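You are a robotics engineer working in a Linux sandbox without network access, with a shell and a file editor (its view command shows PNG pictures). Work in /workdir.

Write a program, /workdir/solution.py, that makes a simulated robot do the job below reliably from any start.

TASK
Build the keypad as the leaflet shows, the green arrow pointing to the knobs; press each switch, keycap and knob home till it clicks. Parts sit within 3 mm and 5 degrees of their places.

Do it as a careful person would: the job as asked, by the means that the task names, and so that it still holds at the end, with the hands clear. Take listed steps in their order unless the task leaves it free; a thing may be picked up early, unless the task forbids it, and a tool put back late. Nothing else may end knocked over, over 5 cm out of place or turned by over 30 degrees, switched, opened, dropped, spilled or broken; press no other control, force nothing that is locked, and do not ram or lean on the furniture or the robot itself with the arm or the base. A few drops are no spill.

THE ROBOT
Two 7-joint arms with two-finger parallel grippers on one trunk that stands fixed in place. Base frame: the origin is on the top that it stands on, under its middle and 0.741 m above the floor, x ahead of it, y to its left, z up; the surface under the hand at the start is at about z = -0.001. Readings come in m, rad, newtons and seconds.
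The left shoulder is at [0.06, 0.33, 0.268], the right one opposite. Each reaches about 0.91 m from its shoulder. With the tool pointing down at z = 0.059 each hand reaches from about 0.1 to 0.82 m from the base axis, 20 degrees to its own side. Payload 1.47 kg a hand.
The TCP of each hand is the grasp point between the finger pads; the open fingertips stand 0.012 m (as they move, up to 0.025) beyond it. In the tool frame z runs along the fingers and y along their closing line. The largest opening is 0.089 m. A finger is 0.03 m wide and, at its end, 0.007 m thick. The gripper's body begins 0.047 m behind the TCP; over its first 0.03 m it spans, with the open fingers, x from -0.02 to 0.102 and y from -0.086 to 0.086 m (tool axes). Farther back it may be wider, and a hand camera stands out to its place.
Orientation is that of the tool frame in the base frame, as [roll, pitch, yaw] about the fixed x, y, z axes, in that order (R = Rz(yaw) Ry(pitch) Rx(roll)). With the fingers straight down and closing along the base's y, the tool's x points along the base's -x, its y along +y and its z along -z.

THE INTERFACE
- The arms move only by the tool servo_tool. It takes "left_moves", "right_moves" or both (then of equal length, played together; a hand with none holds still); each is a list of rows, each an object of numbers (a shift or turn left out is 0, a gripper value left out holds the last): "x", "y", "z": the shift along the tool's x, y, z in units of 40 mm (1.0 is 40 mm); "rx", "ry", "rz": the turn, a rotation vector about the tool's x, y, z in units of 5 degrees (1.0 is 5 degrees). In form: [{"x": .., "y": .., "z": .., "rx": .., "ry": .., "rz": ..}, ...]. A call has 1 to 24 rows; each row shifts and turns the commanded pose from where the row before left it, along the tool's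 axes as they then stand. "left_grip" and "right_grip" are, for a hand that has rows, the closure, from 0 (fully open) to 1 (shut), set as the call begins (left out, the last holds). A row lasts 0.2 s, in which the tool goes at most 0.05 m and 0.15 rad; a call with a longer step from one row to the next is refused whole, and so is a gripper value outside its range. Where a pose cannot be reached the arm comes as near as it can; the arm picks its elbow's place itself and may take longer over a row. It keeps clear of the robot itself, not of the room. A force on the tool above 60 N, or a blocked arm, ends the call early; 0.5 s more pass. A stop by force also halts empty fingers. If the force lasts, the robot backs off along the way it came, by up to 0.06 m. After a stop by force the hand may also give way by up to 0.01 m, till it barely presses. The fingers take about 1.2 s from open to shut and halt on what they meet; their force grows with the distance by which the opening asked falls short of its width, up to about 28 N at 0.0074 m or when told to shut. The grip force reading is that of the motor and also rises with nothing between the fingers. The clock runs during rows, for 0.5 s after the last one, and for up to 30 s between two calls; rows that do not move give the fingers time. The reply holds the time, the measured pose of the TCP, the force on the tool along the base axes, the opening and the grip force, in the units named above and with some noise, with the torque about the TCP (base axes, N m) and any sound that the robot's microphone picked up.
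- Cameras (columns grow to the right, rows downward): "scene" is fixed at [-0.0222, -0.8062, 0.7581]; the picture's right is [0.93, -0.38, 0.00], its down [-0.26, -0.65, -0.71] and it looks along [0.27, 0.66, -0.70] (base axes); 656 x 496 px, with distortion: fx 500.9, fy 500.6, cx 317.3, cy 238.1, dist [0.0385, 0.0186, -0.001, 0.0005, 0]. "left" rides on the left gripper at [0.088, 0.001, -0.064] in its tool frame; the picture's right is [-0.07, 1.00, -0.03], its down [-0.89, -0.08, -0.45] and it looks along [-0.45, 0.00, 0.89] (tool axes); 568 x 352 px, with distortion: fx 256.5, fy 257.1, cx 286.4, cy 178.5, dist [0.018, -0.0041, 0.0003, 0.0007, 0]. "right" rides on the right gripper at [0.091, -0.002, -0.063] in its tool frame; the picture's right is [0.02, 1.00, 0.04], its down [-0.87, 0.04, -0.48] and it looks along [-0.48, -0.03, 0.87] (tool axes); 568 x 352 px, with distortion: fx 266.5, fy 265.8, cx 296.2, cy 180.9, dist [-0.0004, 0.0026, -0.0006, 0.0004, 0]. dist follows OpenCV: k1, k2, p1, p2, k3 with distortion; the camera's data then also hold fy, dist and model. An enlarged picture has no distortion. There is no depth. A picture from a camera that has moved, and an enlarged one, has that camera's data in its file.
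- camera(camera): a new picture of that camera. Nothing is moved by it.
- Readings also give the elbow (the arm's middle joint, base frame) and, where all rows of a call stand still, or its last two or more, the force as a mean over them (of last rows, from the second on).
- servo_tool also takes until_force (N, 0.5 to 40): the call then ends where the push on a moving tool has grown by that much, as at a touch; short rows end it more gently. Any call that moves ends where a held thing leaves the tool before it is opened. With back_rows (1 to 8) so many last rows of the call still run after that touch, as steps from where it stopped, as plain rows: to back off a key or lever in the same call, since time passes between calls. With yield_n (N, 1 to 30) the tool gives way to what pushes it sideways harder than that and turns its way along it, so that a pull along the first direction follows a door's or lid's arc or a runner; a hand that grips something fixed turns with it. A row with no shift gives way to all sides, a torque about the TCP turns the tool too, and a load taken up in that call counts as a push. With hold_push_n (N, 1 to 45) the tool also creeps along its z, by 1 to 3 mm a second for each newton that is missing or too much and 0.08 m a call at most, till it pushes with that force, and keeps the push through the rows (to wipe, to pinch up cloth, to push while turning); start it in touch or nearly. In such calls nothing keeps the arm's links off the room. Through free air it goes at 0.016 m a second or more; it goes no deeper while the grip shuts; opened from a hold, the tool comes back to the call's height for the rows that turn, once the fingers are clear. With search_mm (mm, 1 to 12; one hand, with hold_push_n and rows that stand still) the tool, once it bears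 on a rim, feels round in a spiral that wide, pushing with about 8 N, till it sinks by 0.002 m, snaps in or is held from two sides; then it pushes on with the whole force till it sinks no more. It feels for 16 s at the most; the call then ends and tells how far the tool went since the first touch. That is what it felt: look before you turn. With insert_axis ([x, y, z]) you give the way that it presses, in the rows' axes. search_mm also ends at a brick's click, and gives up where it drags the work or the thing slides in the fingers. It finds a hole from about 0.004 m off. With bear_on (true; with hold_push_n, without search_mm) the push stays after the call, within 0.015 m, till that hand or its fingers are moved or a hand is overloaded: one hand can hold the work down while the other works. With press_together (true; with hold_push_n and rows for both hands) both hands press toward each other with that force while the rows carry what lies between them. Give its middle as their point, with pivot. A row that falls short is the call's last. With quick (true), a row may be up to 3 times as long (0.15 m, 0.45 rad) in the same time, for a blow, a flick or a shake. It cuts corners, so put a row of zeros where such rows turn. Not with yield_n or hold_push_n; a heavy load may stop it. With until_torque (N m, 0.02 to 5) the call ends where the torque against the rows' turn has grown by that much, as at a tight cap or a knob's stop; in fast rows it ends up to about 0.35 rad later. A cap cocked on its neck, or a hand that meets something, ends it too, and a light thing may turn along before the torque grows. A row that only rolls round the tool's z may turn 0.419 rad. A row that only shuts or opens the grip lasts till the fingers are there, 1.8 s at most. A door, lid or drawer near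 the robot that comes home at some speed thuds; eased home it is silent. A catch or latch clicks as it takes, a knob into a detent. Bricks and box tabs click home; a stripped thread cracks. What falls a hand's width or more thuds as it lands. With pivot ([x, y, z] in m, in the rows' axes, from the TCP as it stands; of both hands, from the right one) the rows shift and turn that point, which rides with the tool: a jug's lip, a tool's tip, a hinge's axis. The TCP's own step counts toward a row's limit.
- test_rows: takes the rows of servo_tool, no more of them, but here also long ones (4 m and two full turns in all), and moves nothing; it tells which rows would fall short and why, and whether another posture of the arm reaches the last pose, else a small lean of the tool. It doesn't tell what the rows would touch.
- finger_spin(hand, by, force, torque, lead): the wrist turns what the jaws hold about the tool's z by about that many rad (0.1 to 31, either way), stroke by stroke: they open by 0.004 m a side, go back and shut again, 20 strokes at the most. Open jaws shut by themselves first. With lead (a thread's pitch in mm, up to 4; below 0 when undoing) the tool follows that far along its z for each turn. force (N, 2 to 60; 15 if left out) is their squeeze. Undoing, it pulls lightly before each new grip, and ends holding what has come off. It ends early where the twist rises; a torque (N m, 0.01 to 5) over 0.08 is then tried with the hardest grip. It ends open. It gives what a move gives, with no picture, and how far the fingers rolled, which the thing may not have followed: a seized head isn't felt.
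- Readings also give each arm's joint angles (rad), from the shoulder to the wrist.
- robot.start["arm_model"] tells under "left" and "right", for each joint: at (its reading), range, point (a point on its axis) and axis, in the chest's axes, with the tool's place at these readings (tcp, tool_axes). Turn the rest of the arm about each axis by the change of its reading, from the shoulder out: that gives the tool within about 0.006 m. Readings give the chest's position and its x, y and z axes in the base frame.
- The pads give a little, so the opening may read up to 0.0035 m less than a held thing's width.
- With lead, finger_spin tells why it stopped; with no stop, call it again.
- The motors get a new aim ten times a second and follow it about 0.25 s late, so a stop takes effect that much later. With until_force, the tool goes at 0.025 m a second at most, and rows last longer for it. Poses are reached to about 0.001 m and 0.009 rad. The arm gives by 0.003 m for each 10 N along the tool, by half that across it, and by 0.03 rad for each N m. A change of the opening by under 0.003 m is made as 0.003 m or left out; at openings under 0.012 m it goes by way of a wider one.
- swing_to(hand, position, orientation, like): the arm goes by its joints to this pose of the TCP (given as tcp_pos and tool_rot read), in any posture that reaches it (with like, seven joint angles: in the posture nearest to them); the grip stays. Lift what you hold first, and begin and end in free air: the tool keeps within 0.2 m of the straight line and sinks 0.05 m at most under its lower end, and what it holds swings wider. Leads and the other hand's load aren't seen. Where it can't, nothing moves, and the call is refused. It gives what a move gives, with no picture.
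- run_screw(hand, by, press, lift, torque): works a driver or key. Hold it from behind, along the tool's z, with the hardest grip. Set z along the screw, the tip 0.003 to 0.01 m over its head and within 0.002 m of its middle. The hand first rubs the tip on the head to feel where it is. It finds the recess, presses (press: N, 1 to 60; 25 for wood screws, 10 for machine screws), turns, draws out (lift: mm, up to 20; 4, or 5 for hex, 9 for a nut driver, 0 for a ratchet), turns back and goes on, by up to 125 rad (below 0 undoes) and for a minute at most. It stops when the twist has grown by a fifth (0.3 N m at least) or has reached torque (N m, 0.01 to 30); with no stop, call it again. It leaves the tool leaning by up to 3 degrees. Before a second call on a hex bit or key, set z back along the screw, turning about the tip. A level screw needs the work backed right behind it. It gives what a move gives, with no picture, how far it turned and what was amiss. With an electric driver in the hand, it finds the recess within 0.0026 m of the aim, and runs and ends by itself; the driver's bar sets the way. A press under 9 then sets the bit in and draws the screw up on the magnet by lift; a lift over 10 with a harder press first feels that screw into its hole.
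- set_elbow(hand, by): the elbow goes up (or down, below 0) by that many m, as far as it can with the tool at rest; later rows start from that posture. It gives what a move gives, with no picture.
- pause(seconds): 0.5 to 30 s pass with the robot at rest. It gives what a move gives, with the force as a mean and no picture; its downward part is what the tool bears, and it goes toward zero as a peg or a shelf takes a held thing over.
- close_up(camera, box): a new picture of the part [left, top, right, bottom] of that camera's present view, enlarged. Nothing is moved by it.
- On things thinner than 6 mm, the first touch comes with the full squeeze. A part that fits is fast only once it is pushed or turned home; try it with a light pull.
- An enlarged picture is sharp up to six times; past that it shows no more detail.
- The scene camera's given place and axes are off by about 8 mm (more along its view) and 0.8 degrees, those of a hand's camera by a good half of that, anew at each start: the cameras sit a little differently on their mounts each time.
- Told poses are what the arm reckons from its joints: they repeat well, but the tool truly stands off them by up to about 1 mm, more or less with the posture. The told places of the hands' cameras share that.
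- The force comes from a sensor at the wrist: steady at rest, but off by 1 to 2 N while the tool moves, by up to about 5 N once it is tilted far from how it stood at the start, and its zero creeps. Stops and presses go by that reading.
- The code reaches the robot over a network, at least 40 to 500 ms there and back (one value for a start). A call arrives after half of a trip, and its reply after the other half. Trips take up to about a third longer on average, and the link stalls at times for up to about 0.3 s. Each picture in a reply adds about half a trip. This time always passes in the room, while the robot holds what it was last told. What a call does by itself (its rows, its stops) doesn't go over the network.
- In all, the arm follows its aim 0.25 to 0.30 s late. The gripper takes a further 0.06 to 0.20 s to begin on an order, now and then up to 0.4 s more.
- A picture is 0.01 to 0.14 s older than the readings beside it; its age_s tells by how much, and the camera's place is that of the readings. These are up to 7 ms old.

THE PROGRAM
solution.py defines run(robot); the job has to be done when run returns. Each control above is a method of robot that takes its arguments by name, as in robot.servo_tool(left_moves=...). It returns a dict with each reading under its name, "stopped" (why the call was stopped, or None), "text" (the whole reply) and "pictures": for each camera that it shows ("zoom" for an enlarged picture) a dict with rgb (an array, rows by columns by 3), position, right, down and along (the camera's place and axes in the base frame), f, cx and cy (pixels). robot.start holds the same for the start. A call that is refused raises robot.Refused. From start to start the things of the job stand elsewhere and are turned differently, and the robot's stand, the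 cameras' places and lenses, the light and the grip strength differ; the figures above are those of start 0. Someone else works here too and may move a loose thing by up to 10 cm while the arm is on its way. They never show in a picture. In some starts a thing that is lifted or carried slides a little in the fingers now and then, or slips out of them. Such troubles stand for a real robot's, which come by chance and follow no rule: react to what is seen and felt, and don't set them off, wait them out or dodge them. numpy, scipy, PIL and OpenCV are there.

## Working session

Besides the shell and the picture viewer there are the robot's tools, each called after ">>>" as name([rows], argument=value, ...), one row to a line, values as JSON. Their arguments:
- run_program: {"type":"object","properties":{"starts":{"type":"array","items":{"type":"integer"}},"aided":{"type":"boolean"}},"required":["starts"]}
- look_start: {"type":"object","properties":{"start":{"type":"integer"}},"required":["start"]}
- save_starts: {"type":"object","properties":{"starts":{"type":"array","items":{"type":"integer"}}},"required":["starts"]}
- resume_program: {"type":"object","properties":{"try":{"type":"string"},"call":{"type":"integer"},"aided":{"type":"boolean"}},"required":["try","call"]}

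Start 0 reads:
clock: 0.0
left_tcp_pos: [0.5218, 0.0009, 0.2715]
left_tool_rot: [3.142, 0.002, -3.141]
left_force: [0.0, 0.0, 0.0]
left_wrist_torque: [0.0, 0.0, 0.0]
left_finger_gap: 0.0888
left_grasp_force: 0.1
left_joint angles: [0.262, 0.337, 0.438, 1.517, -0.147, 1.319, -2.428]
left_elbow: [0.1911, 0.2721, 0.529]
right_tcp_pos: [0.4805, -0.4598, 0.3441]
right_tool_rot: [3.142, 0.0, 3.141]
right_force: [0.0, 0.0, 0.0]
right_wrist_torque: [0.0, 0.0, 0.0]
right_finger_gap: 0.0888
right_grasp_force: 0.0
right_joint angles: [-1.168, -0.192, 0.782, 1.85, 0.136, 1.431, 2.726]
right_elbow: [0.086, -0.298, 0.563]
chest position: [-0.0002, -0.0001, 0.268]
chest axes: [[1.0, -0.0001, 0.0], [0.0001, 1.0, 0.0], [0.0, 0.0, 1.0]]
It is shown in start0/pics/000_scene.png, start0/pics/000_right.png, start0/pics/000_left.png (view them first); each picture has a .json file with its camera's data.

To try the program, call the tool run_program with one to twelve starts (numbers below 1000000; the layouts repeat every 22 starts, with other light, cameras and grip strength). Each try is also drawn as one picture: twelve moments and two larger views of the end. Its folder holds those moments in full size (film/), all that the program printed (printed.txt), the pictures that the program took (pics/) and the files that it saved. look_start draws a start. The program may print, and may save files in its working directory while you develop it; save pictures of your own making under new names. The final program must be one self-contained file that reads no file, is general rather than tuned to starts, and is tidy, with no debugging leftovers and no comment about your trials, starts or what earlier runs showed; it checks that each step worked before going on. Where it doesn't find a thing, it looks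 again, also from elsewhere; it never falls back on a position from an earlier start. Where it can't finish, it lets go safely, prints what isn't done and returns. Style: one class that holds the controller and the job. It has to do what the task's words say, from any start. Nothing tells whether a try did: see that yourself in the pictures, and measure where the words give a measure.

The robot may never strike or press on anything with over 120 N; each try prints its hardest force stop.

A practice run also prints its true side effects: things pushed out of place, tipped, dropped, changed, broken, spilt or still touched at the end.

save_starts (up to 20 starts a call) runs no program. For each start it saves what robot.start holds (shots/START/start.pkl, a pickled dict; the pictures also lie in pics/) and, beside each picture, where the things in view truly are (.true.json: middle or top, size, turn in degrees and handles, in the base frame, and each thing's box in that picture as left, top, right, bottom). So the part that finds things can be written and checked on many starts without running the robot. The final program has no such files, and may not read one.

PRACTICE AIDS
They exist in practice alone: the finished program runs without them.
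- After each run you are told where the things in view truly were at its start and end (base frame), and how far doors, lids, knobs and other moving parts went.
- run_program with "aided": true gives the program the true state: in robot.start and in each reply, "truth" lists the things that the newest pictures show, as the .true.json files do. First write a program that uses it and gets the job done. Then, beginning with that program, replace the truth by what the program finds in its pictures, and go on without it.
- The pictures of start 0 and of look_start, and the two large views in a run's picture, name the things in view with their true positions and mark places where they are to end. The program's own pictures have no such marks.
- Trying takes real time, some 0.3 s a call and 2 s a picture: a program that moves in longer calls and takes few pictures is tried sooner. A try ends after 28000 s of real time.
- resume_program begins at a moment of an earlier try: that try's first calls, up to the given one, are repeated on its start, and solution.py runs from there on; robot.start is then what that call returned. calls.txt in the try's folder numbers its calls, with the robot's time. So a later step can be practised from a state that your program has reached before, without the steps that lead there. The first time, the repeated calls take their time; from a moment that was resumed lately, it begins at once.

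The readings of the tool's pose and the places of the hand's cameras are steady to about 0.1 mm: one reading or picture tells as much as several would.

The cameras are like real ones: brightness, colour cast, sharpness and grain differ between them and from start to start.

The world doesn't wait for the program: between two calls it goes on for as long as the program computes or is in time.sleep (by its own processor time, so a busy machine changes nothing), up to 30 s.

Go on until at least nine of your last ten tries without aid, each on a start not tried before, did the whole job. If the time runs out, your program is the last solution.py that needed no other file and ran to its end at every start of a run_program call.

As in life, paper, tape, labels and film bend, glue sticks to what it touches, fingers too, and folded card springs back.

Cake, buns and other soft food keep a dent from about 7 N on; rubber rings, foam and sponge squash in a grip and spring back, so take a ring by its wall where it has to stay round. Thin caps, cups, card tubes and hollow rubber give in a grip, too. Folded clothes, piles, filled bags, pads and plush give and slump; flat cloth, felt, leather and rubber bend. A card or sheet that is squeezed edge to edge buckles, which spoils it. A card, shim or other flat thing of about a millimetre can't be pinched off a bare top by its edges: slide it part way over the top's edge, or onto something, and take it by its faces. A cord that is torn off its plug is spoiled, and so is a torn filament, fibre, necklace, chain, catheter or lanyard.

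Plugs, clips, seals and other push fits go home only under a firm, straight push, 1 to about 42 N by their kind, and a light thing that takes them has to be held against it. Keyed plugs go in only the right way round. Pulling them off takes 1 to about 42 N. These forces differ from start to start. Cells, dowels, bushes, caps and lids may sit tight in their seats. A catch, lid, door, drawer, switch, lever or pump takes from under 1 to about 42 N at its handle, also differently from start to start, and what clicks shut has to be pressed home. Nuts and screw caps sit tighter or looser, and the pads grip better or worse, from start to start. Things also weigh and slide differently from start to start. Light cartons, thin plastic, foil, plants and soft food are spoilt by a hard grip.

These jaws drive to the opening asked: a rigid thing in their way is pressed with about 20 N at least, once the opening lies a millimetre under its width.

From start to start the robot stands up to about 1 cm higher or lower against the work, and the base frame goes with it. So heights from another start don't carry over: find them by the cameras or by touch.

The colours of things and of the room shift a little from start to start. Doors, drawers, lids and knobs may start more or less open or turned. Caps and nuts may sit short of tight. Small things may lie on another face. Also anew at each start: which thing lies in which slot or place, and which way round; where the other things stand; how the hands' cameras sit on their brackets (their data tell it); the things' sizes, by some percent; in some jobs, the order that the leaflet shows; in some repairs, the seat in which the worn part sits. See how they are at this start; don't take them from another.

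```bash
cd /workdir; ls -laR . | head -50; nproc; free -g; python3 -c "import cv2, scipy, numpy; print(cv2.__version__, scipy.__version__, numpy.__version__)"; pip list 2>/dev/null | head -80
```

```text
.:
total 16
drwxr-xr-x  4 agent agent 4096 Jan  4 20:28 .
drwxr-xr-x 22 root  root  4096 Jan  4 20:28 ..
drwxr-xr-x  2 agent agent 4096 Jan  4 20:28 pics
drwxr-xr-x  3 agent agent 4096 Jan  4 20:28 start0

./pics:
total 8
drwxr-xr-x 2 agent agent 4096 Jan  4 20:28 .
drwxr-xr-x 4 agent agent 4096 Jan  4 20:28 ..

./start0:
total 12
drwxr-xr-x 3 agent agent 4096 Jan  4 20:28 .
drwxr-xr-x 4 agent agent 4096 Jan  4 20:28 ..
drwxr-xr-x 2 agent agent 4096 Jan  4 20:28 pics

./start0/pics:
total 1004
drwxr-xr-x 2 agent agent   4096 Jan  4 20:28 .
drwxr-xr-x 3 agent agent   4096 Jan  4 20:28 ..
-rw-r--r-- 1 agent agent    274 Jan  1  1970 000_left.json
-rw-r--r-- 1 agent agent 313471 Jan  1  1970 000_left.png
-rw-r--r-- 1 agent agent    280 Jan  1  1970 000_right.json
-rw-r--r-- 1 agent agent 266876 Jan  1  1970 000_right.png
-rw-r--r-- 1 agent agent    275 Jan  1  1970 000_scene.json
-rw-r--r-- 1 agent agent 420495 Jan  1  1970 000_scene.png
2
               total        used        free      shared  buff/cache   available
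Mem:               3           0           3           0           0           3
Swap:              0           0           0
4.12.0 1.16.1 2.3.5
```

View /workdir/start0/pics/000_scene.png

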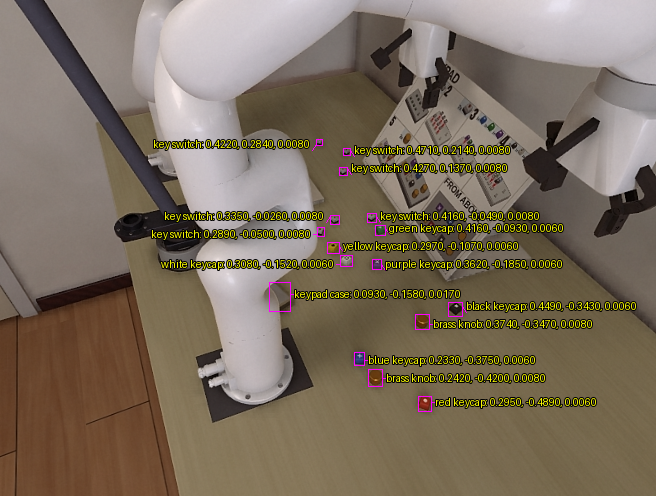

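View /workdir/start0/pics/000_left.png

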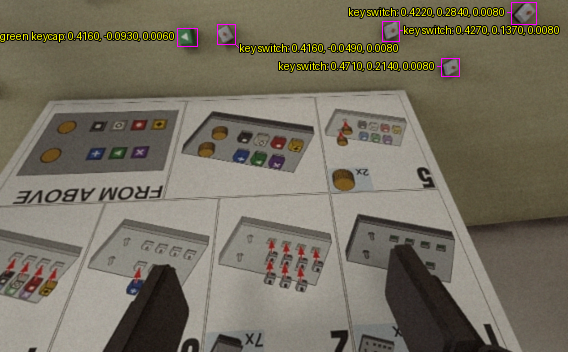

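View /workdir/start0/pics/000_right.png

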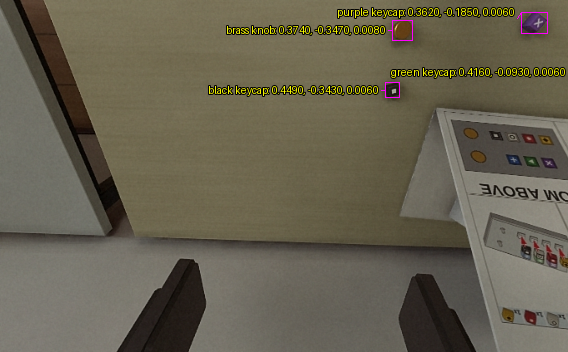

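>>> save_starts(starts=[0,1,2,3,4,5,6,7,8,9,10,11,12,13,14,15,16,17,18,19])

```text
shots/0: start.pkl, pics/000_scene.true.json, pics/000_right.true.json, pics/000_left.true.json
shots/1: start.pkl, pics/000_scene.true.json, pics/000_right.true.json, pics/000_left.true.json
shots/2: start.pkl, pics/000_scene.true.json, pics/000_right.true.json, pics/000_left.true.json
shots/3: start.pkl, pics/000_scene.true.json, pics/000_right.true.json, pics/000_left.true.json
shots/4: start.pkl, pics/000_scene.true.json, pics/000_right.true.json, pics/000_left.true.json
shots/5: start.pkl, pics/000_scene.true.json, pics/000_right.true.json, pics/000_left.true.json
shots/6: start.pkl, pics/000_scene.true.json, pics/000_right.true.json, pics/000_left.true.json
shots/7: start.pkl, pics/000_scene.true.json, pics/000_right.true.json, pics/000_left.true.json
shots/8: start.pkl, pics/000_scene.true.json, pics/000_right.true.json, pics/000_left.true.json
shots/9: start.pkl, pics/000_scene.true.json, pics/000_right.true.json, pics/000_left.true.json
shots/10: start.pkl, pics/000_scene.true.json, pics/000_right.true.json, pics/000_left.true.json
shots/11: start.pkl, pics/000_scene.true.json, pics/000_right.true.json, pics/000_left.true.json
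shots/12: start.pkl, pics/000_scene.true.json, pics/000_right.true.json, pics/000_left.true.json
shots/13: start.pkl, pics/000_scene.true.json, pics/000_right.true.json, pics/000_left.true.json
shots/14: start.pkl, pics/000_scene.true.json, pics/000_right.true.json, pics/000_left.true.json
shots/15: start.pkl, pics/000_scene.true.json, pics/000_right.true.json, pics/000_left.true.json
shots/16: start.pkl, pics/000_scene.true.json, pics/000_right.true.json, pics/000_left.true.json
shots/17: start.pkl, pics/000_scene.true.json, pics/000_right.true.json, pics/000_left.true.json
shots/18: start.pkl, pics/000_scene.true.json, pics/000_right.true.json, pics/000_left.true.json
shots/19: start.pkl, pics/000_scene.true.json, pics/000_right.true.json, pics/000_left.true.json
```

```bash
cd /workdir; cat start0/pics/*.json; ls -R shots | head -40; cat shots/0/pics/*.true.json
```

```text
{"position": [0.4335, 0.0013, 0.3353], "right": [0.0689, 0.997, 0.0336], "down": [0.888, -0.0766, 0.4533], "along": [0.4545, -0.0013, -0.8907], "f": 256.5, "cx": 286.4, "cy": 178.5, "fy": 257.1, "dist": [0.018, -0.0041, 0.0003, 0.0007, 0], "model": "radial", "age_s": 0.033}{"position": [0.3904, -0.4607, 0.4068], "right": [-0.0178, 0.9989, -0.0433], "down": [0.8748, 0.0366, 0.4831], "along": [0.4841, -0.0294, -0.8744], "f": 266.5, "cx": 296.2, "cy": 180.9, "fy": 265.8, "dist": [-0.0004, 0.0026, -0.0006, 0.0004, 0], "model": "radial", "age_s": 0.042}{"position": [-0.0222, -0.8062, 0.7581], "right": [0.927, -0.375, 0.0], "down": [-0.2624, -0.6487, -0.7144], "along": [0.2679, 0.6622, -0.6998], "f": 500.9, "cx": 317.3, "cy": 238.1, "fy": 500.6, "dist": [0.0385, 0.0186, -0.001, 0.0005, 0], "model": "radial", "age_s": 0.074}shots:
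0
1
10
11
12
13
14
15
16
17
18
19
2
3
4
5
6
7
8
9

shots/0:
pics
start.pkl

shots/0/pics:
000_left.json
000_left.png
000_left.true.json
000_right.json
000_right.png
000_right.true.json
000_scene.json
000_scene.png
000_scene.true.json

shots/1:
pics
start.pkl
{"time_s": 0.0, "things": [{"name": "keypad case", "centre": [0.093, -0.158, 0.017], "size": [0.156, 0.095, 0.035], "yaw": -72.0, "tilt": 0, "foot_top_z": [-0.001, 0.035]}, {"name": "key switch", "centre": [0.289, -0.05, 0.008], "size": [0.015, 0.015, 0.016], "yaw": 49.0, "tilt": 0, "foot_top_z": [-0.001, 0.016]}, {"name": "purple keycap", "centre": [0.362, -0.185, 0.006], "size": [0.017, 0.017, 0.013], "yaw": -117.0, "tilt": 0, "foot_top_z": [-0.001, 0.013]}, {"name": "key switch", "centre": [0.422, 0.284, 0.008], "size": [0.015, 0.015, 0.016], "yaw": -129.0, "tilt": 0, "foot_top_z": [-0.001, 0.016], "box": [511, 2, 536, 24]}, {"name": "green keycap", "centre": [0.416, -0.093, 0.006], "size": [0.017, 0.017, 0.013], "yaw": -91.0, "tilt": 0, "foot_top_z": [-0.001, 0.013], "box": [177, 28, 197, 46]}, {"name": "key switch", "centre": [0.427, 0.137, 0.008], "size": [0.015, 0.015, 0.016], "yaw": -163.0, "tilt": 0, "foot_top_z": [-0.001, 0.016], "box": [382, 21, 399, 41]}, {"name": "blue keycap", "centre": [0.233, -0.375, 0.006], "size": [0.017, 0.017, 0.013], "yaw": -27.0, "tilt": 0, "foot_top_z": [-0.001, 0.013]}, {"name": "key switch", "centre": [0.335, -0.026, 0.008], "size": [0.015, 0.015, 0.016], "yaw": 14.0, "tilt": 0, "foot_top_z": [-0.001, 0.016]}, {"name": "yellow keycap", "centre": [0.297, -0.107, 0.006], "size": [0.017, 0.017, 0.013], "yaw": -147.0, "tilt": 0, "foot_top_z": [-0.001, 0.013]}, {"name": "key switch", "centre": [0.416, -0.049, 0.008], "size": [0.015, 0.015, 0.016], "yaw": 111.0, "tilt": 0, "foot_top_z":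 [-0.001, 0.016], "box": [217, 24, 235, 44]}, {"name": "red keycap", "centre": [0.295, -0.489, 0.006], "size": [0.017, 0.017, 0.013], "yaw": 137.0, "tilt": 0, "foot_top_z": [-0.001, 0.013]}, {"name": "key switch", "centre": [0.471, 0.214, 0.008], "size": [0.015, 0.015, 0.016], "yaw": 114.0, "tilt": 0, "foot_top_z": [-0.001, 0.016], "box": [441, 58, 459, 76]}, {"name": "white keycap", "centre": [0.308, -0.152, 0.006], "size": [0.017, 0.017, 0.013], "yaw": 24.0, "tilt": 0, "foot_top_z": [-0.001, 0.013]}, {"name": "black keycap", "centre": [0.449, -0.343, 0.006], "size": [0.017, 0.017, 0.013], "yaw": -163.0, "tilt": 0, "foot_top_z": [-0.001, 0.013]}, {"name": "brass knob", "centre": [0.374, -0.347, 0.008], "size": [0.021, 0.021, 0.016], "yaw": -63.0, "tilt": 0, "foot_top_z": [-0.001, 0.016]}, {"name": "brass knob", "centre": [0.242, -0.42, 0.008], "size": [0.021, 0.021, 0.016], "yaw": -173.0, "tilt": 0, "foot_top_z": [-0.001, 0.016]}]}{"time_s": 0.0, "things": [{"name": "keypad case", "centre": [0.093, -0.158, 0.017], "size": [0.156, 0.095, 0.035], "yaw": -72.0, "tilt": 0, "foot_top_z": [-0.001, 0.035]}, {"name": "key switch", "centre": [0.289, -0.05, 0.008], "size": [0.015, 0.015, 0.016], "yaw": 49.0, "tilt": 0, "foot_top_z": [-0.001, 0.016]}, {"name": "purple keycap", "centre": [0.362, -0.185, 0.006], "size": [0.017, 0.017, 0.013], "yaw": -117.0, "tilt": 0, "foot_top_z": [-0.001, 0.013], "box": [521, 12, 547, 33]}, {"name": "key switch", "centre": [0.422, 0.284, 0.008], "size": [0.015, 0.015, 0.016], "yaw": -129.0, "tilt": 0, "foot_top_z": [-0.001, 0.016]}, {"name": "green keycap", "centre": [0.416, -0.093, 0.006], "size": [0.017, 0.017, 0.013], "yaw": -91.0, "tilt": 0, "foot_top_z": [-0.001, 0.013], "box": [574, 63, 594, 78]}, {"name": "key switch", "centre": [0.427, 0.137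, 0.008], "size": [0.015, 0.015, 0.016], "yaw": -163.0, "tilt": 0, "foot_top_z": [-0.001, 0.016]}, {"name": "blue keycap", "centre": [0.233, -0.375, 0.006], "size": [0.017, 0.017, 0.013], "yaw": -27.0, "tilt": 0, "foot_top_z": [-0.001, 0.013]}, {"name": "key switch", "centre": [0.335, -0.026, 0.008], "size": [0.015, 0.015, 0.016], "yaw": 14.0, "tilt": 0, "foot_top_z": [-0.001, 0.016]}, {"name": "yellow keycap", "centre": [0.297, -0.107, 0.006], "size": [0.017, 0.017, 0.013], "yaw": -147.0, "tilt": 0, "foot_top_z": [-0.001, 0.013]}, {"name": "key switch", "centre": [0.416, -0.049, 0.008], "size": [0.015, 0.015, 0.016], "yaw": 111.0, "tilt": 0, "foot_top_z": [-0.001, 0.016]}, {"name": "red keycap", "centre": [0.295, -0.489, 0.006], "size": [0.017, 0.017, 0.013], "yaw": 137.0, "tilt": 0, "foot_top_z": [-0.001, 0.013]}, {"name": "key switch", "centre": [0.471, 0.214, 0.008], "size": [0.015, 0.015, 0.016], "yaw": 114.0, "tilt": 0, "foot_top_z": [-0.001, 0.016]}, {"name": "white keycap", "centre": [0.308, -0.152, 0.006], "size": [0.017, 0.017, 0.013], "yaw": 24.0, "tilt": 0, "foot_top_z": [-0.001, 0.013]}, {"name": "black keycap", "centre": [0.449, -0.343, 0.006], "size": [0.017, 0.017, 0.013], "yaw": -163.0, "tilt": 0, "foot_top_z": [-0.001, 0.013], "box": [385, 82, 399, 97]}, {"name": "brass knob", "centre": [0.374, -0.347, 0.008], "size": [0.021, 0.021, 0.016], "yaw": -63.0, "tilt": 0, "foot_top_z": [-0.001, 0.016], "box": [392, 20, 412, 40]}, {"name": "brass knob", "centre": [0.242, -0.42, 0.008], "size": [0.021, 0.021, 0.016], "yaw": -173.0, "tilt": 0, "foot_top_z": [-0.001, 0.016]}]}{"time_s": 0.0, "things": [{"name": "keypad case", "centre": [0.093, -0.158, 0.017], "size": [0.156, 0.095, 0.035], "yaw": -72.0, "tilt": 0, "foot_top_z": [-0.001, 0.035], "box": [269, 282, 290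, 311]}, {"name": "key switch", "centre": [0.289, -0.05, 0.008], "size": [0.015, 0.015, 0.016], "yaw": 49.0, "tilt": 0, "foot_top_z": [-0.001, 0.016], "box": [317, 227, 324, 236]}, {"name": "purple keycap", "centre": [0.362, -0.185, 0.006], "size": [0.017, 0.017, 0.013], "yaw": -117.0, "tilt": 0, "foot_top_z": [-0.001, 0.013], "box": [372, 259, 381, 269]}, {"name": "key switch", "centre": [0.422, 0.284, 0.008], "size": [0.015, 0.015, 0.016], "yaw": -129.0, "tilt": 0, "foot_top_z": [-0.001, 0.016], "box": [316, 139, 322, 145]}, {"name": "green keycap", "centre": [0.416, -0.093, 0.006], "size": [0.017, 0.017, 0.013], "yaw": -91.0, "tilt": 0, "foot_top_z": [-0.001, 0.013], "box": [375, 225, 385, 235]}, {"name": "key switch", "centre": [0.427, 0.137, 0.008], "size": [0.015, 0.015, 0.016], "yaw": -163.0, "tilt": 0, "foot_top_z": [-0.001, 0.016], "box": [339, 167, 347, 175]}, {"name": "blue keycap", "centre": [0.233, -0.375, 0.006], "size": [0.017, 0.017, 0.013], "yaw": -27.0, "tilt": 0, "foot_top_z": [-0.001, 0.013], "box": [354, 352, 364, 365]}, {"name": "key switch", "centre": [0.335, -0.026, 0.008], "size": [0.015, 0.015, 0.016], "yaw": 14.0, "tilt": 0, "foot_top_z": [-0.001, 0.016], "box": [330, 215, 339, 224]}, {"name": "yellow keycap", "centre": [0.297, -0.107, 0.006], "size": [0.017, 0.017, 0.013], "yaw": -147.0, "tilt": 0, "foot_top_z": [-0.001, 0.013], "box": [327, 242, 339, 253]}, {"name": "key switch", "centre": [0.416, -0.049, 0.008], "size": [0.015, 0.015, 0.016], "yaw": 111.0, "tilt": 0, "foot_top_z": [-0.001, 0.016], "box": [367, 213, 376, 222]}, {"name": "red keycap", "centre": [0.295, -0.489, 0.006], "size": [0.017, 0.017, 0.013], "yaw": 137.0, "tilt": 0, "foot_top_z": [-0.001, 0.013], "box": [418, 396, 431, 411]}, {"name": "key switch", "centre": [0.471, 0.214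, 0.008], "size": [0.015, 0.015, 0.016], "yaw": 114.0, "tilt": 0, "foot_top_z": [-0.001, 0.016], "box": [343, 148, 350, 155]}, {"name": "white keycap", "centre": [0.308, -0.152, 0.006], "size": [0.017, 0.017, 0.013], "yaw": 24.0, "tilt": 0, "foot_top_z": [-0.001, 0.013], "box": [340, 255, 352, 266]}, {"name": "black keycap", "centre": [0.449, -0.343, 0.006], "size": [0.017, 0.017, 0.013], "yaw": -163.0, "tilt": 0, "foot_top_z": [-0.001, 0.013], "box": [448, 302, 462, 316]}, {"name": "brass knob", "centre": [0.374, -0.347, 0.008], "size": [0.021, 0.021, 0.016], "yaw": -63.0, "tilt": 0, "foot_top_z": [-0.001, 0.016], "box": [415, 314, 429, 329]}, {"name": "brass knob", "centre": [0.242, -0.42, 0.008], "size": [0.021, 0.021, 0.016], "yaw": -173.0, "tilt": 0, "foot_top_z": [-0.001, 0.016], "box": [368, 369, 382, 386]}]}
```

>>> save_starts(starts=[20,21,22,23,44,45])

```text
shots/20: start.pkl, pics/000_scene.true.json, pics/000_right.true.json, pics/000_left.true.json
shots/21: start.pkl, pics/000_scene.true.json, pics/000_right.true.json, pics/000_left.true.json
shots/22: start.pkl, pics/000_scene.true.json, pics/000_right.true.json, pics/000_left.true.json
shots/23: start.pkl, pics/000_scene.true.json, pics/000_right.true.json, pics/000_left.true.json
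shots/44: start.pkl, pics/000_scene.true.json, pics/000_right.true.json, pics/000_left.true.json
shots/45: start.pkl, pics/000_scene.true.json, pics/000_right.true.json, pics/000_left.true.json
```

```bash
cd /workdir; cat > /tmp/a.py <<'E'
import pickle, json, numpy as np
s=pickle.load(open('shots/0/start.pkl','rb'))
for k,v in s.items():
    if k=='pictures':
        for c,p in v.items(): print(c,{a:(b if a!='rgb' else b.shape) for a,b in p.items()})
    else: print(k,repr(v))
for i in list(range(24))+[44,45]:
    t=json.load(open(f'shots/{i}/pics/000_scene.true.json'))['things']
    from collections import Counter
    print(i,len(t),[ (x['centre'],x['size'],x['yaw'],x['foot_top_z']) for x in t if 'case' in x['name']], set(x['name'] for x in t if not any(w in x['name'] for w in ['keycap','switch','knob','case'])), set(x['tilt'] for x in t), set((x['name'].split()[-1],tuple(x['size'])) for x in t))
E
python3 /tmp/a.py; python3 -c "import matplotlib; print(matplotlib.__version__)"; python3 -c "import torch"; python3 -c "import sklearn"; python3 -c "import numba"; which gcc g++; python3 --version
```

```text
stopped None
text 'clock: 0.0\nleft_tcp_pos: [0.5218, 0.0009, 0.2715]\nleft_tool_rot: [3.142, 0.002, -3.141]\nleft_force: [0.0, 0.0, 0.0]\nleft_wrist_torque: [0.0, 0.0, 0.0]\nleft_finger_gap: 0.0888\nleft_grasp_force: 0.1\nleft_joint angles: [0.262, 0.337, 0.438, 1.517, -0.147, 1.319, -2.428]\nleft_elbow: [0.1911, 0.2721, 0.529]\nright_tcp_pos: [0.4805, -0.4598, 0.3441]\nright_tool_rot: [3.142, 0.0, 3.141]\nright_force: [0.0, 0.0, 0.0]\nright_wrist_torque: [0.0, 0.0, 0.0]\nright_finger_gap: 0.0888\nright_grasp_force: 0.0\nright_joint angles: [-1.168, -0.192, 0.782, 1.85, 0.136, 1.431, 2.726]\nright_elbow: [0.086, -0.298, 0.563]\nchest position: [-0.0002, -0.0001, 0.268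]\nchest axes: [[1.0, -0.0001, 0.0], [0.0001, 1.0, 0.0], [0.0, 0.0, 1.0]]'
clock 0.0
left_tcp_pos [0.5218, 0.0009, 0.2715]
left_tool_rot [3.142, 0.002, -3.141]
left_force [0.0, 0.0, 0.0]
left_wrist_torque [0.0, 0.0, 0.0]
left_finger_gap 0.0888
left_grasp_force 0.1
left_joint angles [0.262, 0.337, 0.438, 1.517, -0.147, 1.319, -2.428]
left_elbow [0.1911, 0.2721, 0.529]
right_tcp_pos [0.4805, -0.4598, 0.3441]
right_tool_rot [3.142, 0.0, 3.141]
right_force [0.0, 0.0, 0.0]
right_wrist_torque [0.0, 0.0, 0.0]
right_finger_gap 0.0888
right_grasp_force 0.0
right_joint angles [-1.168, -0.192, 0.782, 1.85, 0.136, 1.431, 2.726]
right_elbow [0.086, -0.298, 0.563]
chest position [-0.0002, -0.0001, 0.268]
chest axes [[1.0, -0.0001, 0.0], [0.0001, 1.0, 0.0], [0.0, 0.0, 1.0]]
scene {'position': array([-0.0222, -0.8062,  0.7581]), 'right': array([ 0.927, -0.375,  0.   ]), 'down': array([-0.2624, -0.6487, -0.7144]), 'along': array([ 0.2679,  0.6622, -0.6998]), 'f': 500.9, 'cx': 317.3, 'cy': 238.1, 'fy': 500.6, 'dist': array([ 0.0385,  0.0186, -0.001 ,  0.0005,  0.    ]), 'model': 'radial', 'age_s': 0.074, 'rgb': (496, 656, 3)}
right {'position': array([ 0.3904, -0.4607,  0.4068]), 'right': array([-0.0178,  0.9989, -0.0433]), 'down': array([0.8748, 0.0366, 0.4831]), 'along': array([ 0.4841, -0.0294, -0.8744]), 'f': 266.5, 'cx': 296.2, 'cy': 180.9, 'fy': 265.8, 'dist': array([-0.0004,  0.0026, -0.0006,  0.0004,  0.    ]), 'model': 'radial', 'age_s': 0.042, 'rgb': (352, 568, 3)}
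left {'position': array([0.4335, 0.0013, 0.3353]), 'right': array([0.0689, 0.997 , 0.0336]), 'down': array([ 0.888 , -0.0766,  0.4533]), 'along': array([ 0.4545, -0.0013, -0.8907]), 'f': 256.5, 'cx': 286.4, 'cy': 178.5, 'fy': 257.1, 'dist': array([ 0.018 , -0.0041,  0.0003,  0.0007,  0.    ]), 'model': 'radial', 'age_s': 0.033, 'rgb': (352, 568, 3)}
arm_model {'left': {'at': [0.26145, 0.33755, 0.43738, 1.51599, -0.14591, 1.31912, -2.42793], 'range': [[-3.05433, 3.05433], [-2.02458, 2.05949], [-3.05433, 3.05433], [-0.05236, 3.15905], [-3.05433, 3.05433], [-1.65806, 3.10669], [-3.05433, 3.05433]], 'point': [[0.06, 0.33, 0.0], [0.06, 0.33, 0.0], [0.1537, 0.3049, 0.2765], [0.1913, 0.2718, 0.2608], [0.464, 0.0508, 0.2502], [0.464, 0.0508, 0.2502], [0.5216, 0.001, 0.1533]], 'axis': [[0.0, 0.0, -1.0], [0.2585, 0.966, 0.0], [-0.3199, 0.0856, -0.9436], [0.6203, 0.7717, -0.1403], [-0.7326, 0.6339, 0.2478], [0.6544, 0.7561, 0.0006], [-0.0014, 0.0004, 1.0]], 'slides': [False, False, False, False, False, False, False], 'tcp': [0.5218, 0.0009, 0.0035], 'tool_axes': [[-1.0, -0.0003, -0.0014], [-0.0003, 1.0, -0.0004], [0.0014, -0.0004, -1.0]]}, 'right': {'at': [-1.16797, -0.19234, 0.78138, 1.84935, 0.13614, 1.43082, 2.72655], 'range': [[-3.05433, 3.05433], [-2.02458, 2.05949], [-3.05433, 3.05433], [-0.05236, 3.15905], [-3.05433, 3.05433], [-1.65806, 3.10669], [-3.05433, 3.05433]], 'point': [[0.06, -0.33, 0.0], [0.06, -0.33, 0.0], [0.0381, -0.2785, 0.2876], [0.0864, -0.2977, 0.2948], [0.4108, -0.4291, 0.323], [0.4108, -0.4291, 0.323], [0.4803, -0.4598, 0.226]], 'axis': [[0.0, 0.0, 1.0], [0.92, 0.392, 0.0], [-0.0749, 0.1758, 0.9816], [0.3822, 0.9142, -0.1346], [0.9061, -0.3993, -0.1395], [0.4032, 0.9151, -0.0001], [-0.0001, -0.0001, -1.0]], 'slides': [False, False, False, False, False, False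, False], 'tcp': [0.4803, -0.4598, 0.0762], 'tool_axes': [[-1.0, 0.0001, 0.0001], [0.0001, 1.0, -0.0001], [-0.0001, -0.0001, -1.0]]}}
0 16 [([0.093, -0.158, 0.017], [0.156, 0.095, 0.035], -72.0, [-0.001, 0.035])] set() {0} {('keycap', (0.017, 0.017, 0.013)), ('switch', (0.015, 0.015, 0.016)), ('case', (0.156, 0.095, 0.035)), ('knob', (0.021, 0.021, 0.016))}
1 16 [([0.219, 0.15, 0.009], [0.161, 0.098, 0.036], -104.0, [-0.009, 0.027])] set() {0} {('keycap', (0.018, 0.018, 0.014)), ('knob', (0.022, 0.022, 0.017)), ('switch', (0.015, 0.015, 0.017)), ('case', (0.161, 0.098, 0.036))}
2 16 [([0.181, 0.074, 0.016], [0.161, 0.098, 0.036], -10.0, [-0.002, 0.034])] set() {0} {('keycap', (0.018, 0.018, 0.014)), ('knob', (0.022, 0.022, 0.017)), ('switch', (0.015, 0.015, 0.017)), ('case', (0.161, 0.098, 0.036))}
3 16 [([0.196, 0.063, 0.016], [0.16, 0.098, 0.036], 81.0, [-0.002, 0.035])] set() {0} {('switch', (0.015, 0.015, 0.017)), ('knob', (0.021, 0.021, 0.017)), ('keycap', (0.018, 0.018, 0.014)), ('case', (0.16, 0.098, 0.036))}
4 16 [([0.36, -0.145, 0.012], [0.159, 0.097, 0.036], -67.0, [-0.006, 0.03])] set() {0} {('switch', (0.015, 0.015, 0.016)), ('keycap', (0.017, 0.017, 0.014)), ('case', (0.159, 0.097, 0.036)), ('knob', (0.021, 0.021, 0.016))}
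5 16 [([0.232, -0.102, 0.01], [0.156, 0.095, 0.035], 3.0, [-0.008, 0.027])] set() {0} {('keycap', (0.017, 0.017, 0.013)), ('switch', (0.015, 0.015, 0.016)), ('case', (0.156, 0.095, 0.035)), ('knob', (0.021, 0.021, 0.016))}
6 16 [([0.339, 0.11, 0.017], [0.161, 0.098, 0.036], -92.0, [-0.001, 0.035])] set() {0} {('keycap', (0.018, 0.018, 0.014)), ('knob', (0.022, 0.022, 0.017)), ('switch', (0.015, 0.015, 0.017)), ('case', (0.161, 0.098, 0.036))}
7 16 [([0.136, 0.03, 0.013], [0.162, 0.099, 0.037], -65.0, [-0.005, 0.031])] set() {0} {('keycap', (0.018, 0.018, 0.014)), ('case', (0.162, 0.099, 0.037)), ('switch', (0.015, 0.015, 0.017)), ('knob', (0.022, 0.022, 0.017))}
8 16 [([0.321, -0.002, 0.014], [0.152, 0.093, 0.034], 72.0, [-0.003, 0.032])] set() {0} {('keycap', (0.017, 0.017, 0.013)), ('case', (0.152, 0.093, 0.034)), ('switch', (0.015, 0.015, 0.016)), ('knob', (0.02, 0.02, 0.016))}
9 16 [([0.27, -0.06, 0.014], [0.158, 0.097, 0.036], -1.0, [-0.004, 0.032])] set() {0} {('switch', (0.015, 0.015, 0.016)), ('case', (0.158, 0.097, 0.036)), ('keycap', (0.017, 0.017, 0.014)), ('knob', (0.021, 0.021, 0.016))}
10 16 [([0.301, -0.034, 0.015], [0.155, 0.095, 0.035], -12.0, [-0.002, 0.033])] set() {0} {('keycap', (0.017, 0.017, 0.013)), ('switch', (0.015, 0.015, 0.016)), ('case', (0.155, 0.095, 0.035)), ('knob', (0.021, 0.021, 0.016))}
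11 16 [([0.215, -0.036, 0.009], [0.156, 0.095, 0.035], -169.0, [-0.009, 0.027])] set() {0} {('keycap', (0.017, 0.017, 0.013)), ('switch', (0.015, 0.015, 0.016)), ('case', (0.156, 0.095, 0.035)), ('knob', (0.021, 0.021, 0.016))}
12 16 [([0.299, -0.094, 0.01], [0.163, 0.099, 0.037], -93.0, [-0.008, 0.028])] set() {0} {('keycap', (0.018, 0.018, 0.014)), ('knob', (0.022, 0.022, 0.017)), ('switch', (0.015, 0.015, 0.017)), ('case', (0.163, 0.099, 0.037))}
13 16 [([0.34, -0.14, 0.013], [0.154, 0.094, 0.035], 125.0, [-0.005, 0.03])] set() {0} {('keycap', (0.017, 0.017, 0.013)), ('case', (0.154, 0.094, 0.035)), ('switch', (0.015, 0.015, 0.016)), ('knob', (0.021, 0.021, 0.016))}
14 16 [([0.329, -0.045, 0.014], [0.159, 0.097, 0.036], -7.0, [-0.004, 0.032])] set() {0} {('switch', (0.015, 0.015, 0.016)), ('keycap', (0.017, 0.017, 0.014)), ('case', (0.159, 0.097, 0.036)), ('knob', (0.021, 0.021, 0.016))}
15 16 [([0.226, -0.04, 0.011], [0.157, 0.096, 0.035], -83.0, [-0.007, 0.029])] set() {0} {('keycap', (0.017, 0.017, 0.013)), ('switch', (0.015, 0.015, 0.016)), ('case', (0.157, 0.096, 0.035)), ('knob', (0.021, 0.021, 0.016))}
16 16 [([0.295, 0.119, 0.008], [0.157, 0.096, 0.036], 179.0, [-0.009, 0.026])] set() {0} {('case', (0.157, 0.096, 0.036)), ('keycap', (0.017, 0.017, 0.013)), ('switch', (0.015, 0.015, 0.016)), ('knob', (0.021, 0.021, 0.016))}
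17 16 [([0.346, -0.093, 0.01], [0.154, 0.094, 0.035], 147.0, [-0.007, 0.028])] set() {0} {('keycap', (0.017, 0.017, 0.013)), ('case', (0.154, 0.094, 0.035)), ('switch', (0.015, 0.015, 0.016)), ('knob', (0.021, 0.021, 0.016))}
18 16 [([0.158, 0.055, 0.01], [0.161, 0.098, 0.036], -28.0, [-0.008, 0.028])] {'leaflet'} {0} {('knob', (0.022, 0.022, 0.017)), ('leaflet', (0.416, 0.191, 0.263)), ('switch', (0.015, 0.015, 0.017)), ('case', (0.161, 0.098, 0.036)), ('keycap', (0.018, 0.018, 0.014))}
19 16 [([0.226, -0.092, 0.009], [0.16, 0.097, 0.036], -29.0, [-0.009, 0.027])] set() {0} {('case', (0.16, 0.097, 0.036)), ('keycap', (0.018, 0.018, 0.014)), ('knob', (0.021, 0.021, 0.017)), ('switch', (0.015, 0.015, 0.017))}
20 16 [([0.509, 0.046, 0.01], [0.155, 0.095, 0.035], -162.0, [-0.007, 0.028])] set() {0} {('keycap', (0.017, 0.017, 0.013)), ('switch', (0.015, 0.015, 0.016)), ('case', (0.155, 0.095, 0.035)), ('knob', (0.021, 0.021, 0.016))}
21 16 [([0.353, 0.035, 0.008], [0.153, 0.093, 0.034], 18.0, [-0.009, 0.025])] set() {0} {('keycap', (0.017, 0.017, 0.013)), ('case', (0.153, 0.093, 0.034)), ('knob', (0.02, 0.02, 0.016)), ('switch', (0.015, 0.015, 0.016))}
22 16 [([0.093, -0.158, 0.017], [0.156, 0.095, 0.035], -72.0, [-0.001, 0.035])] set() {0} {('keycap', (0.017, 0.017, 0.013)), ('switch', (0.015, 0.015, 0.016)), ('case', (0.156, 0.095, 0.035)), ('knob', (0.021, 0.021, 0.016))}
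23 16 [([0.219, 0.15, 0.009], [0.161, 0.098, 0.036], -104.0, [-0.009, 0.027])] set() {0} {('keycap', (0.018, 0.018, 0.014)), ('knob', (0.022, 0.022, 0.017)), ('switch', (0.015, 0.015, 0.017)), ('case', (0.161, 0.098, 0.036))}
44 16 [([0.093, -0.158, 0.017], [0.156, 0.095, 0.035], -72.0, [-0.001, 0.035])] set() {0} {('keycap', (0.017, 0.017, 0.013)), ('switch', (0.015, 0.015, 0.016)), ('case', (0.156, 0.095, 0.035)), ('knob', (0.021, 0.021, 0.016))}
45 16 [([0.219, 0.15, 0.009], [0.161, 0.098, 0.036], -104.0, [-0.009, 0.027])] set() {0} {('keycap', (0.018, 0.018, 0.014)), ('knob', (0.022, 0.022, 0.017)), ('switch', (0.015, 0.015, 0.017)), ('case', (0.161, 0.098, 0.036))}
Python 3.13.15Traceback (most recent call last):
  File "<string>", line 1, in <module>
    import matplotlib; print(matplotlib.__version__)
    ^^^^^^^^^^^^^^^^^
ModuleNotFoundError: No module named 'matplotlib'
Traceback (most recent call last):
  File "<string>", line 1, in <module>
    import torch
ModuleNotFoundError: No module named 'torch'
Traceback (most recent call last):
  File "<string>", line 1, in <module>
    import sklearn
ModuleNotFoundError: No module named 'sklearn'
Traceback (most recent call last):
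  File "<string>", line 1, in <module>
    import numba
ModuleNotFoundError: No module named 'numba'
which: no gcc in (/usr/local/sbin:/usr/local/bin:/usr/sbin:/usr/bin:/sbin:/bin)
which: no g++ in (/usr/local/sbin:/usr/local/bin:/usr/sbin:/usr/bin:/sbin:/bin)
```

```bash
cd /workdir; mkdir -p dev view; cat > dev/mont.py <<'E'
import cv2, numpy as np, sys
def mont(ims, cols, w=None):
    if w: ims=[cv2.resize(i,(w,int(i.shape[0]*w/i.shape[1])),interpolation=cv2.INTER_AREA) for i in ims]
    H=max(i.shape[0] for i in ims); W=max(i.shape[1] for i in ims)
    rows=(len(ims)+cols-1)//cols
    out=np.zeros((rows*H,cols*W,3),np.uint8)
    for k,i in enumerate(ims):
        if i.ndim==2: i=np.dstack([i]*3)
        r,c=divmod(k,cols); out[r*H:r*H+i.shape[0],c*W:c*W+i.shape[1]]=i
    return out
if __name__=='__main__':
    out,cols,w=sys.argv[1],int(sys.argv[2]),int(sys.argv[3])
    ims=[]
    for f in sys.argv[4:]:
        i=cv2.imread(f)
        if w: i=cv2.resize(i,(w,int(i.shape[0]*w/i.shape[1])),interpolation=cv2.INTER_AREA)
        cv2.putText(i,f[-28:],(2,12),0,0.4,(0,255,255),1); ims.append(i)
    cv2.imwrite(out,mont(ims,cols))
E
python3 dev/mont.py view/a.png 4 490 $(for i in $(seq 0 11); do echo shots/$i/pics/000_scene.png; done); python3 dev/mont.py view/b.png 4 490 $(for i in $(seq 12 23); do echo shots/$i/pics/000_scene.png; done)
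```

```text
(no output)
```

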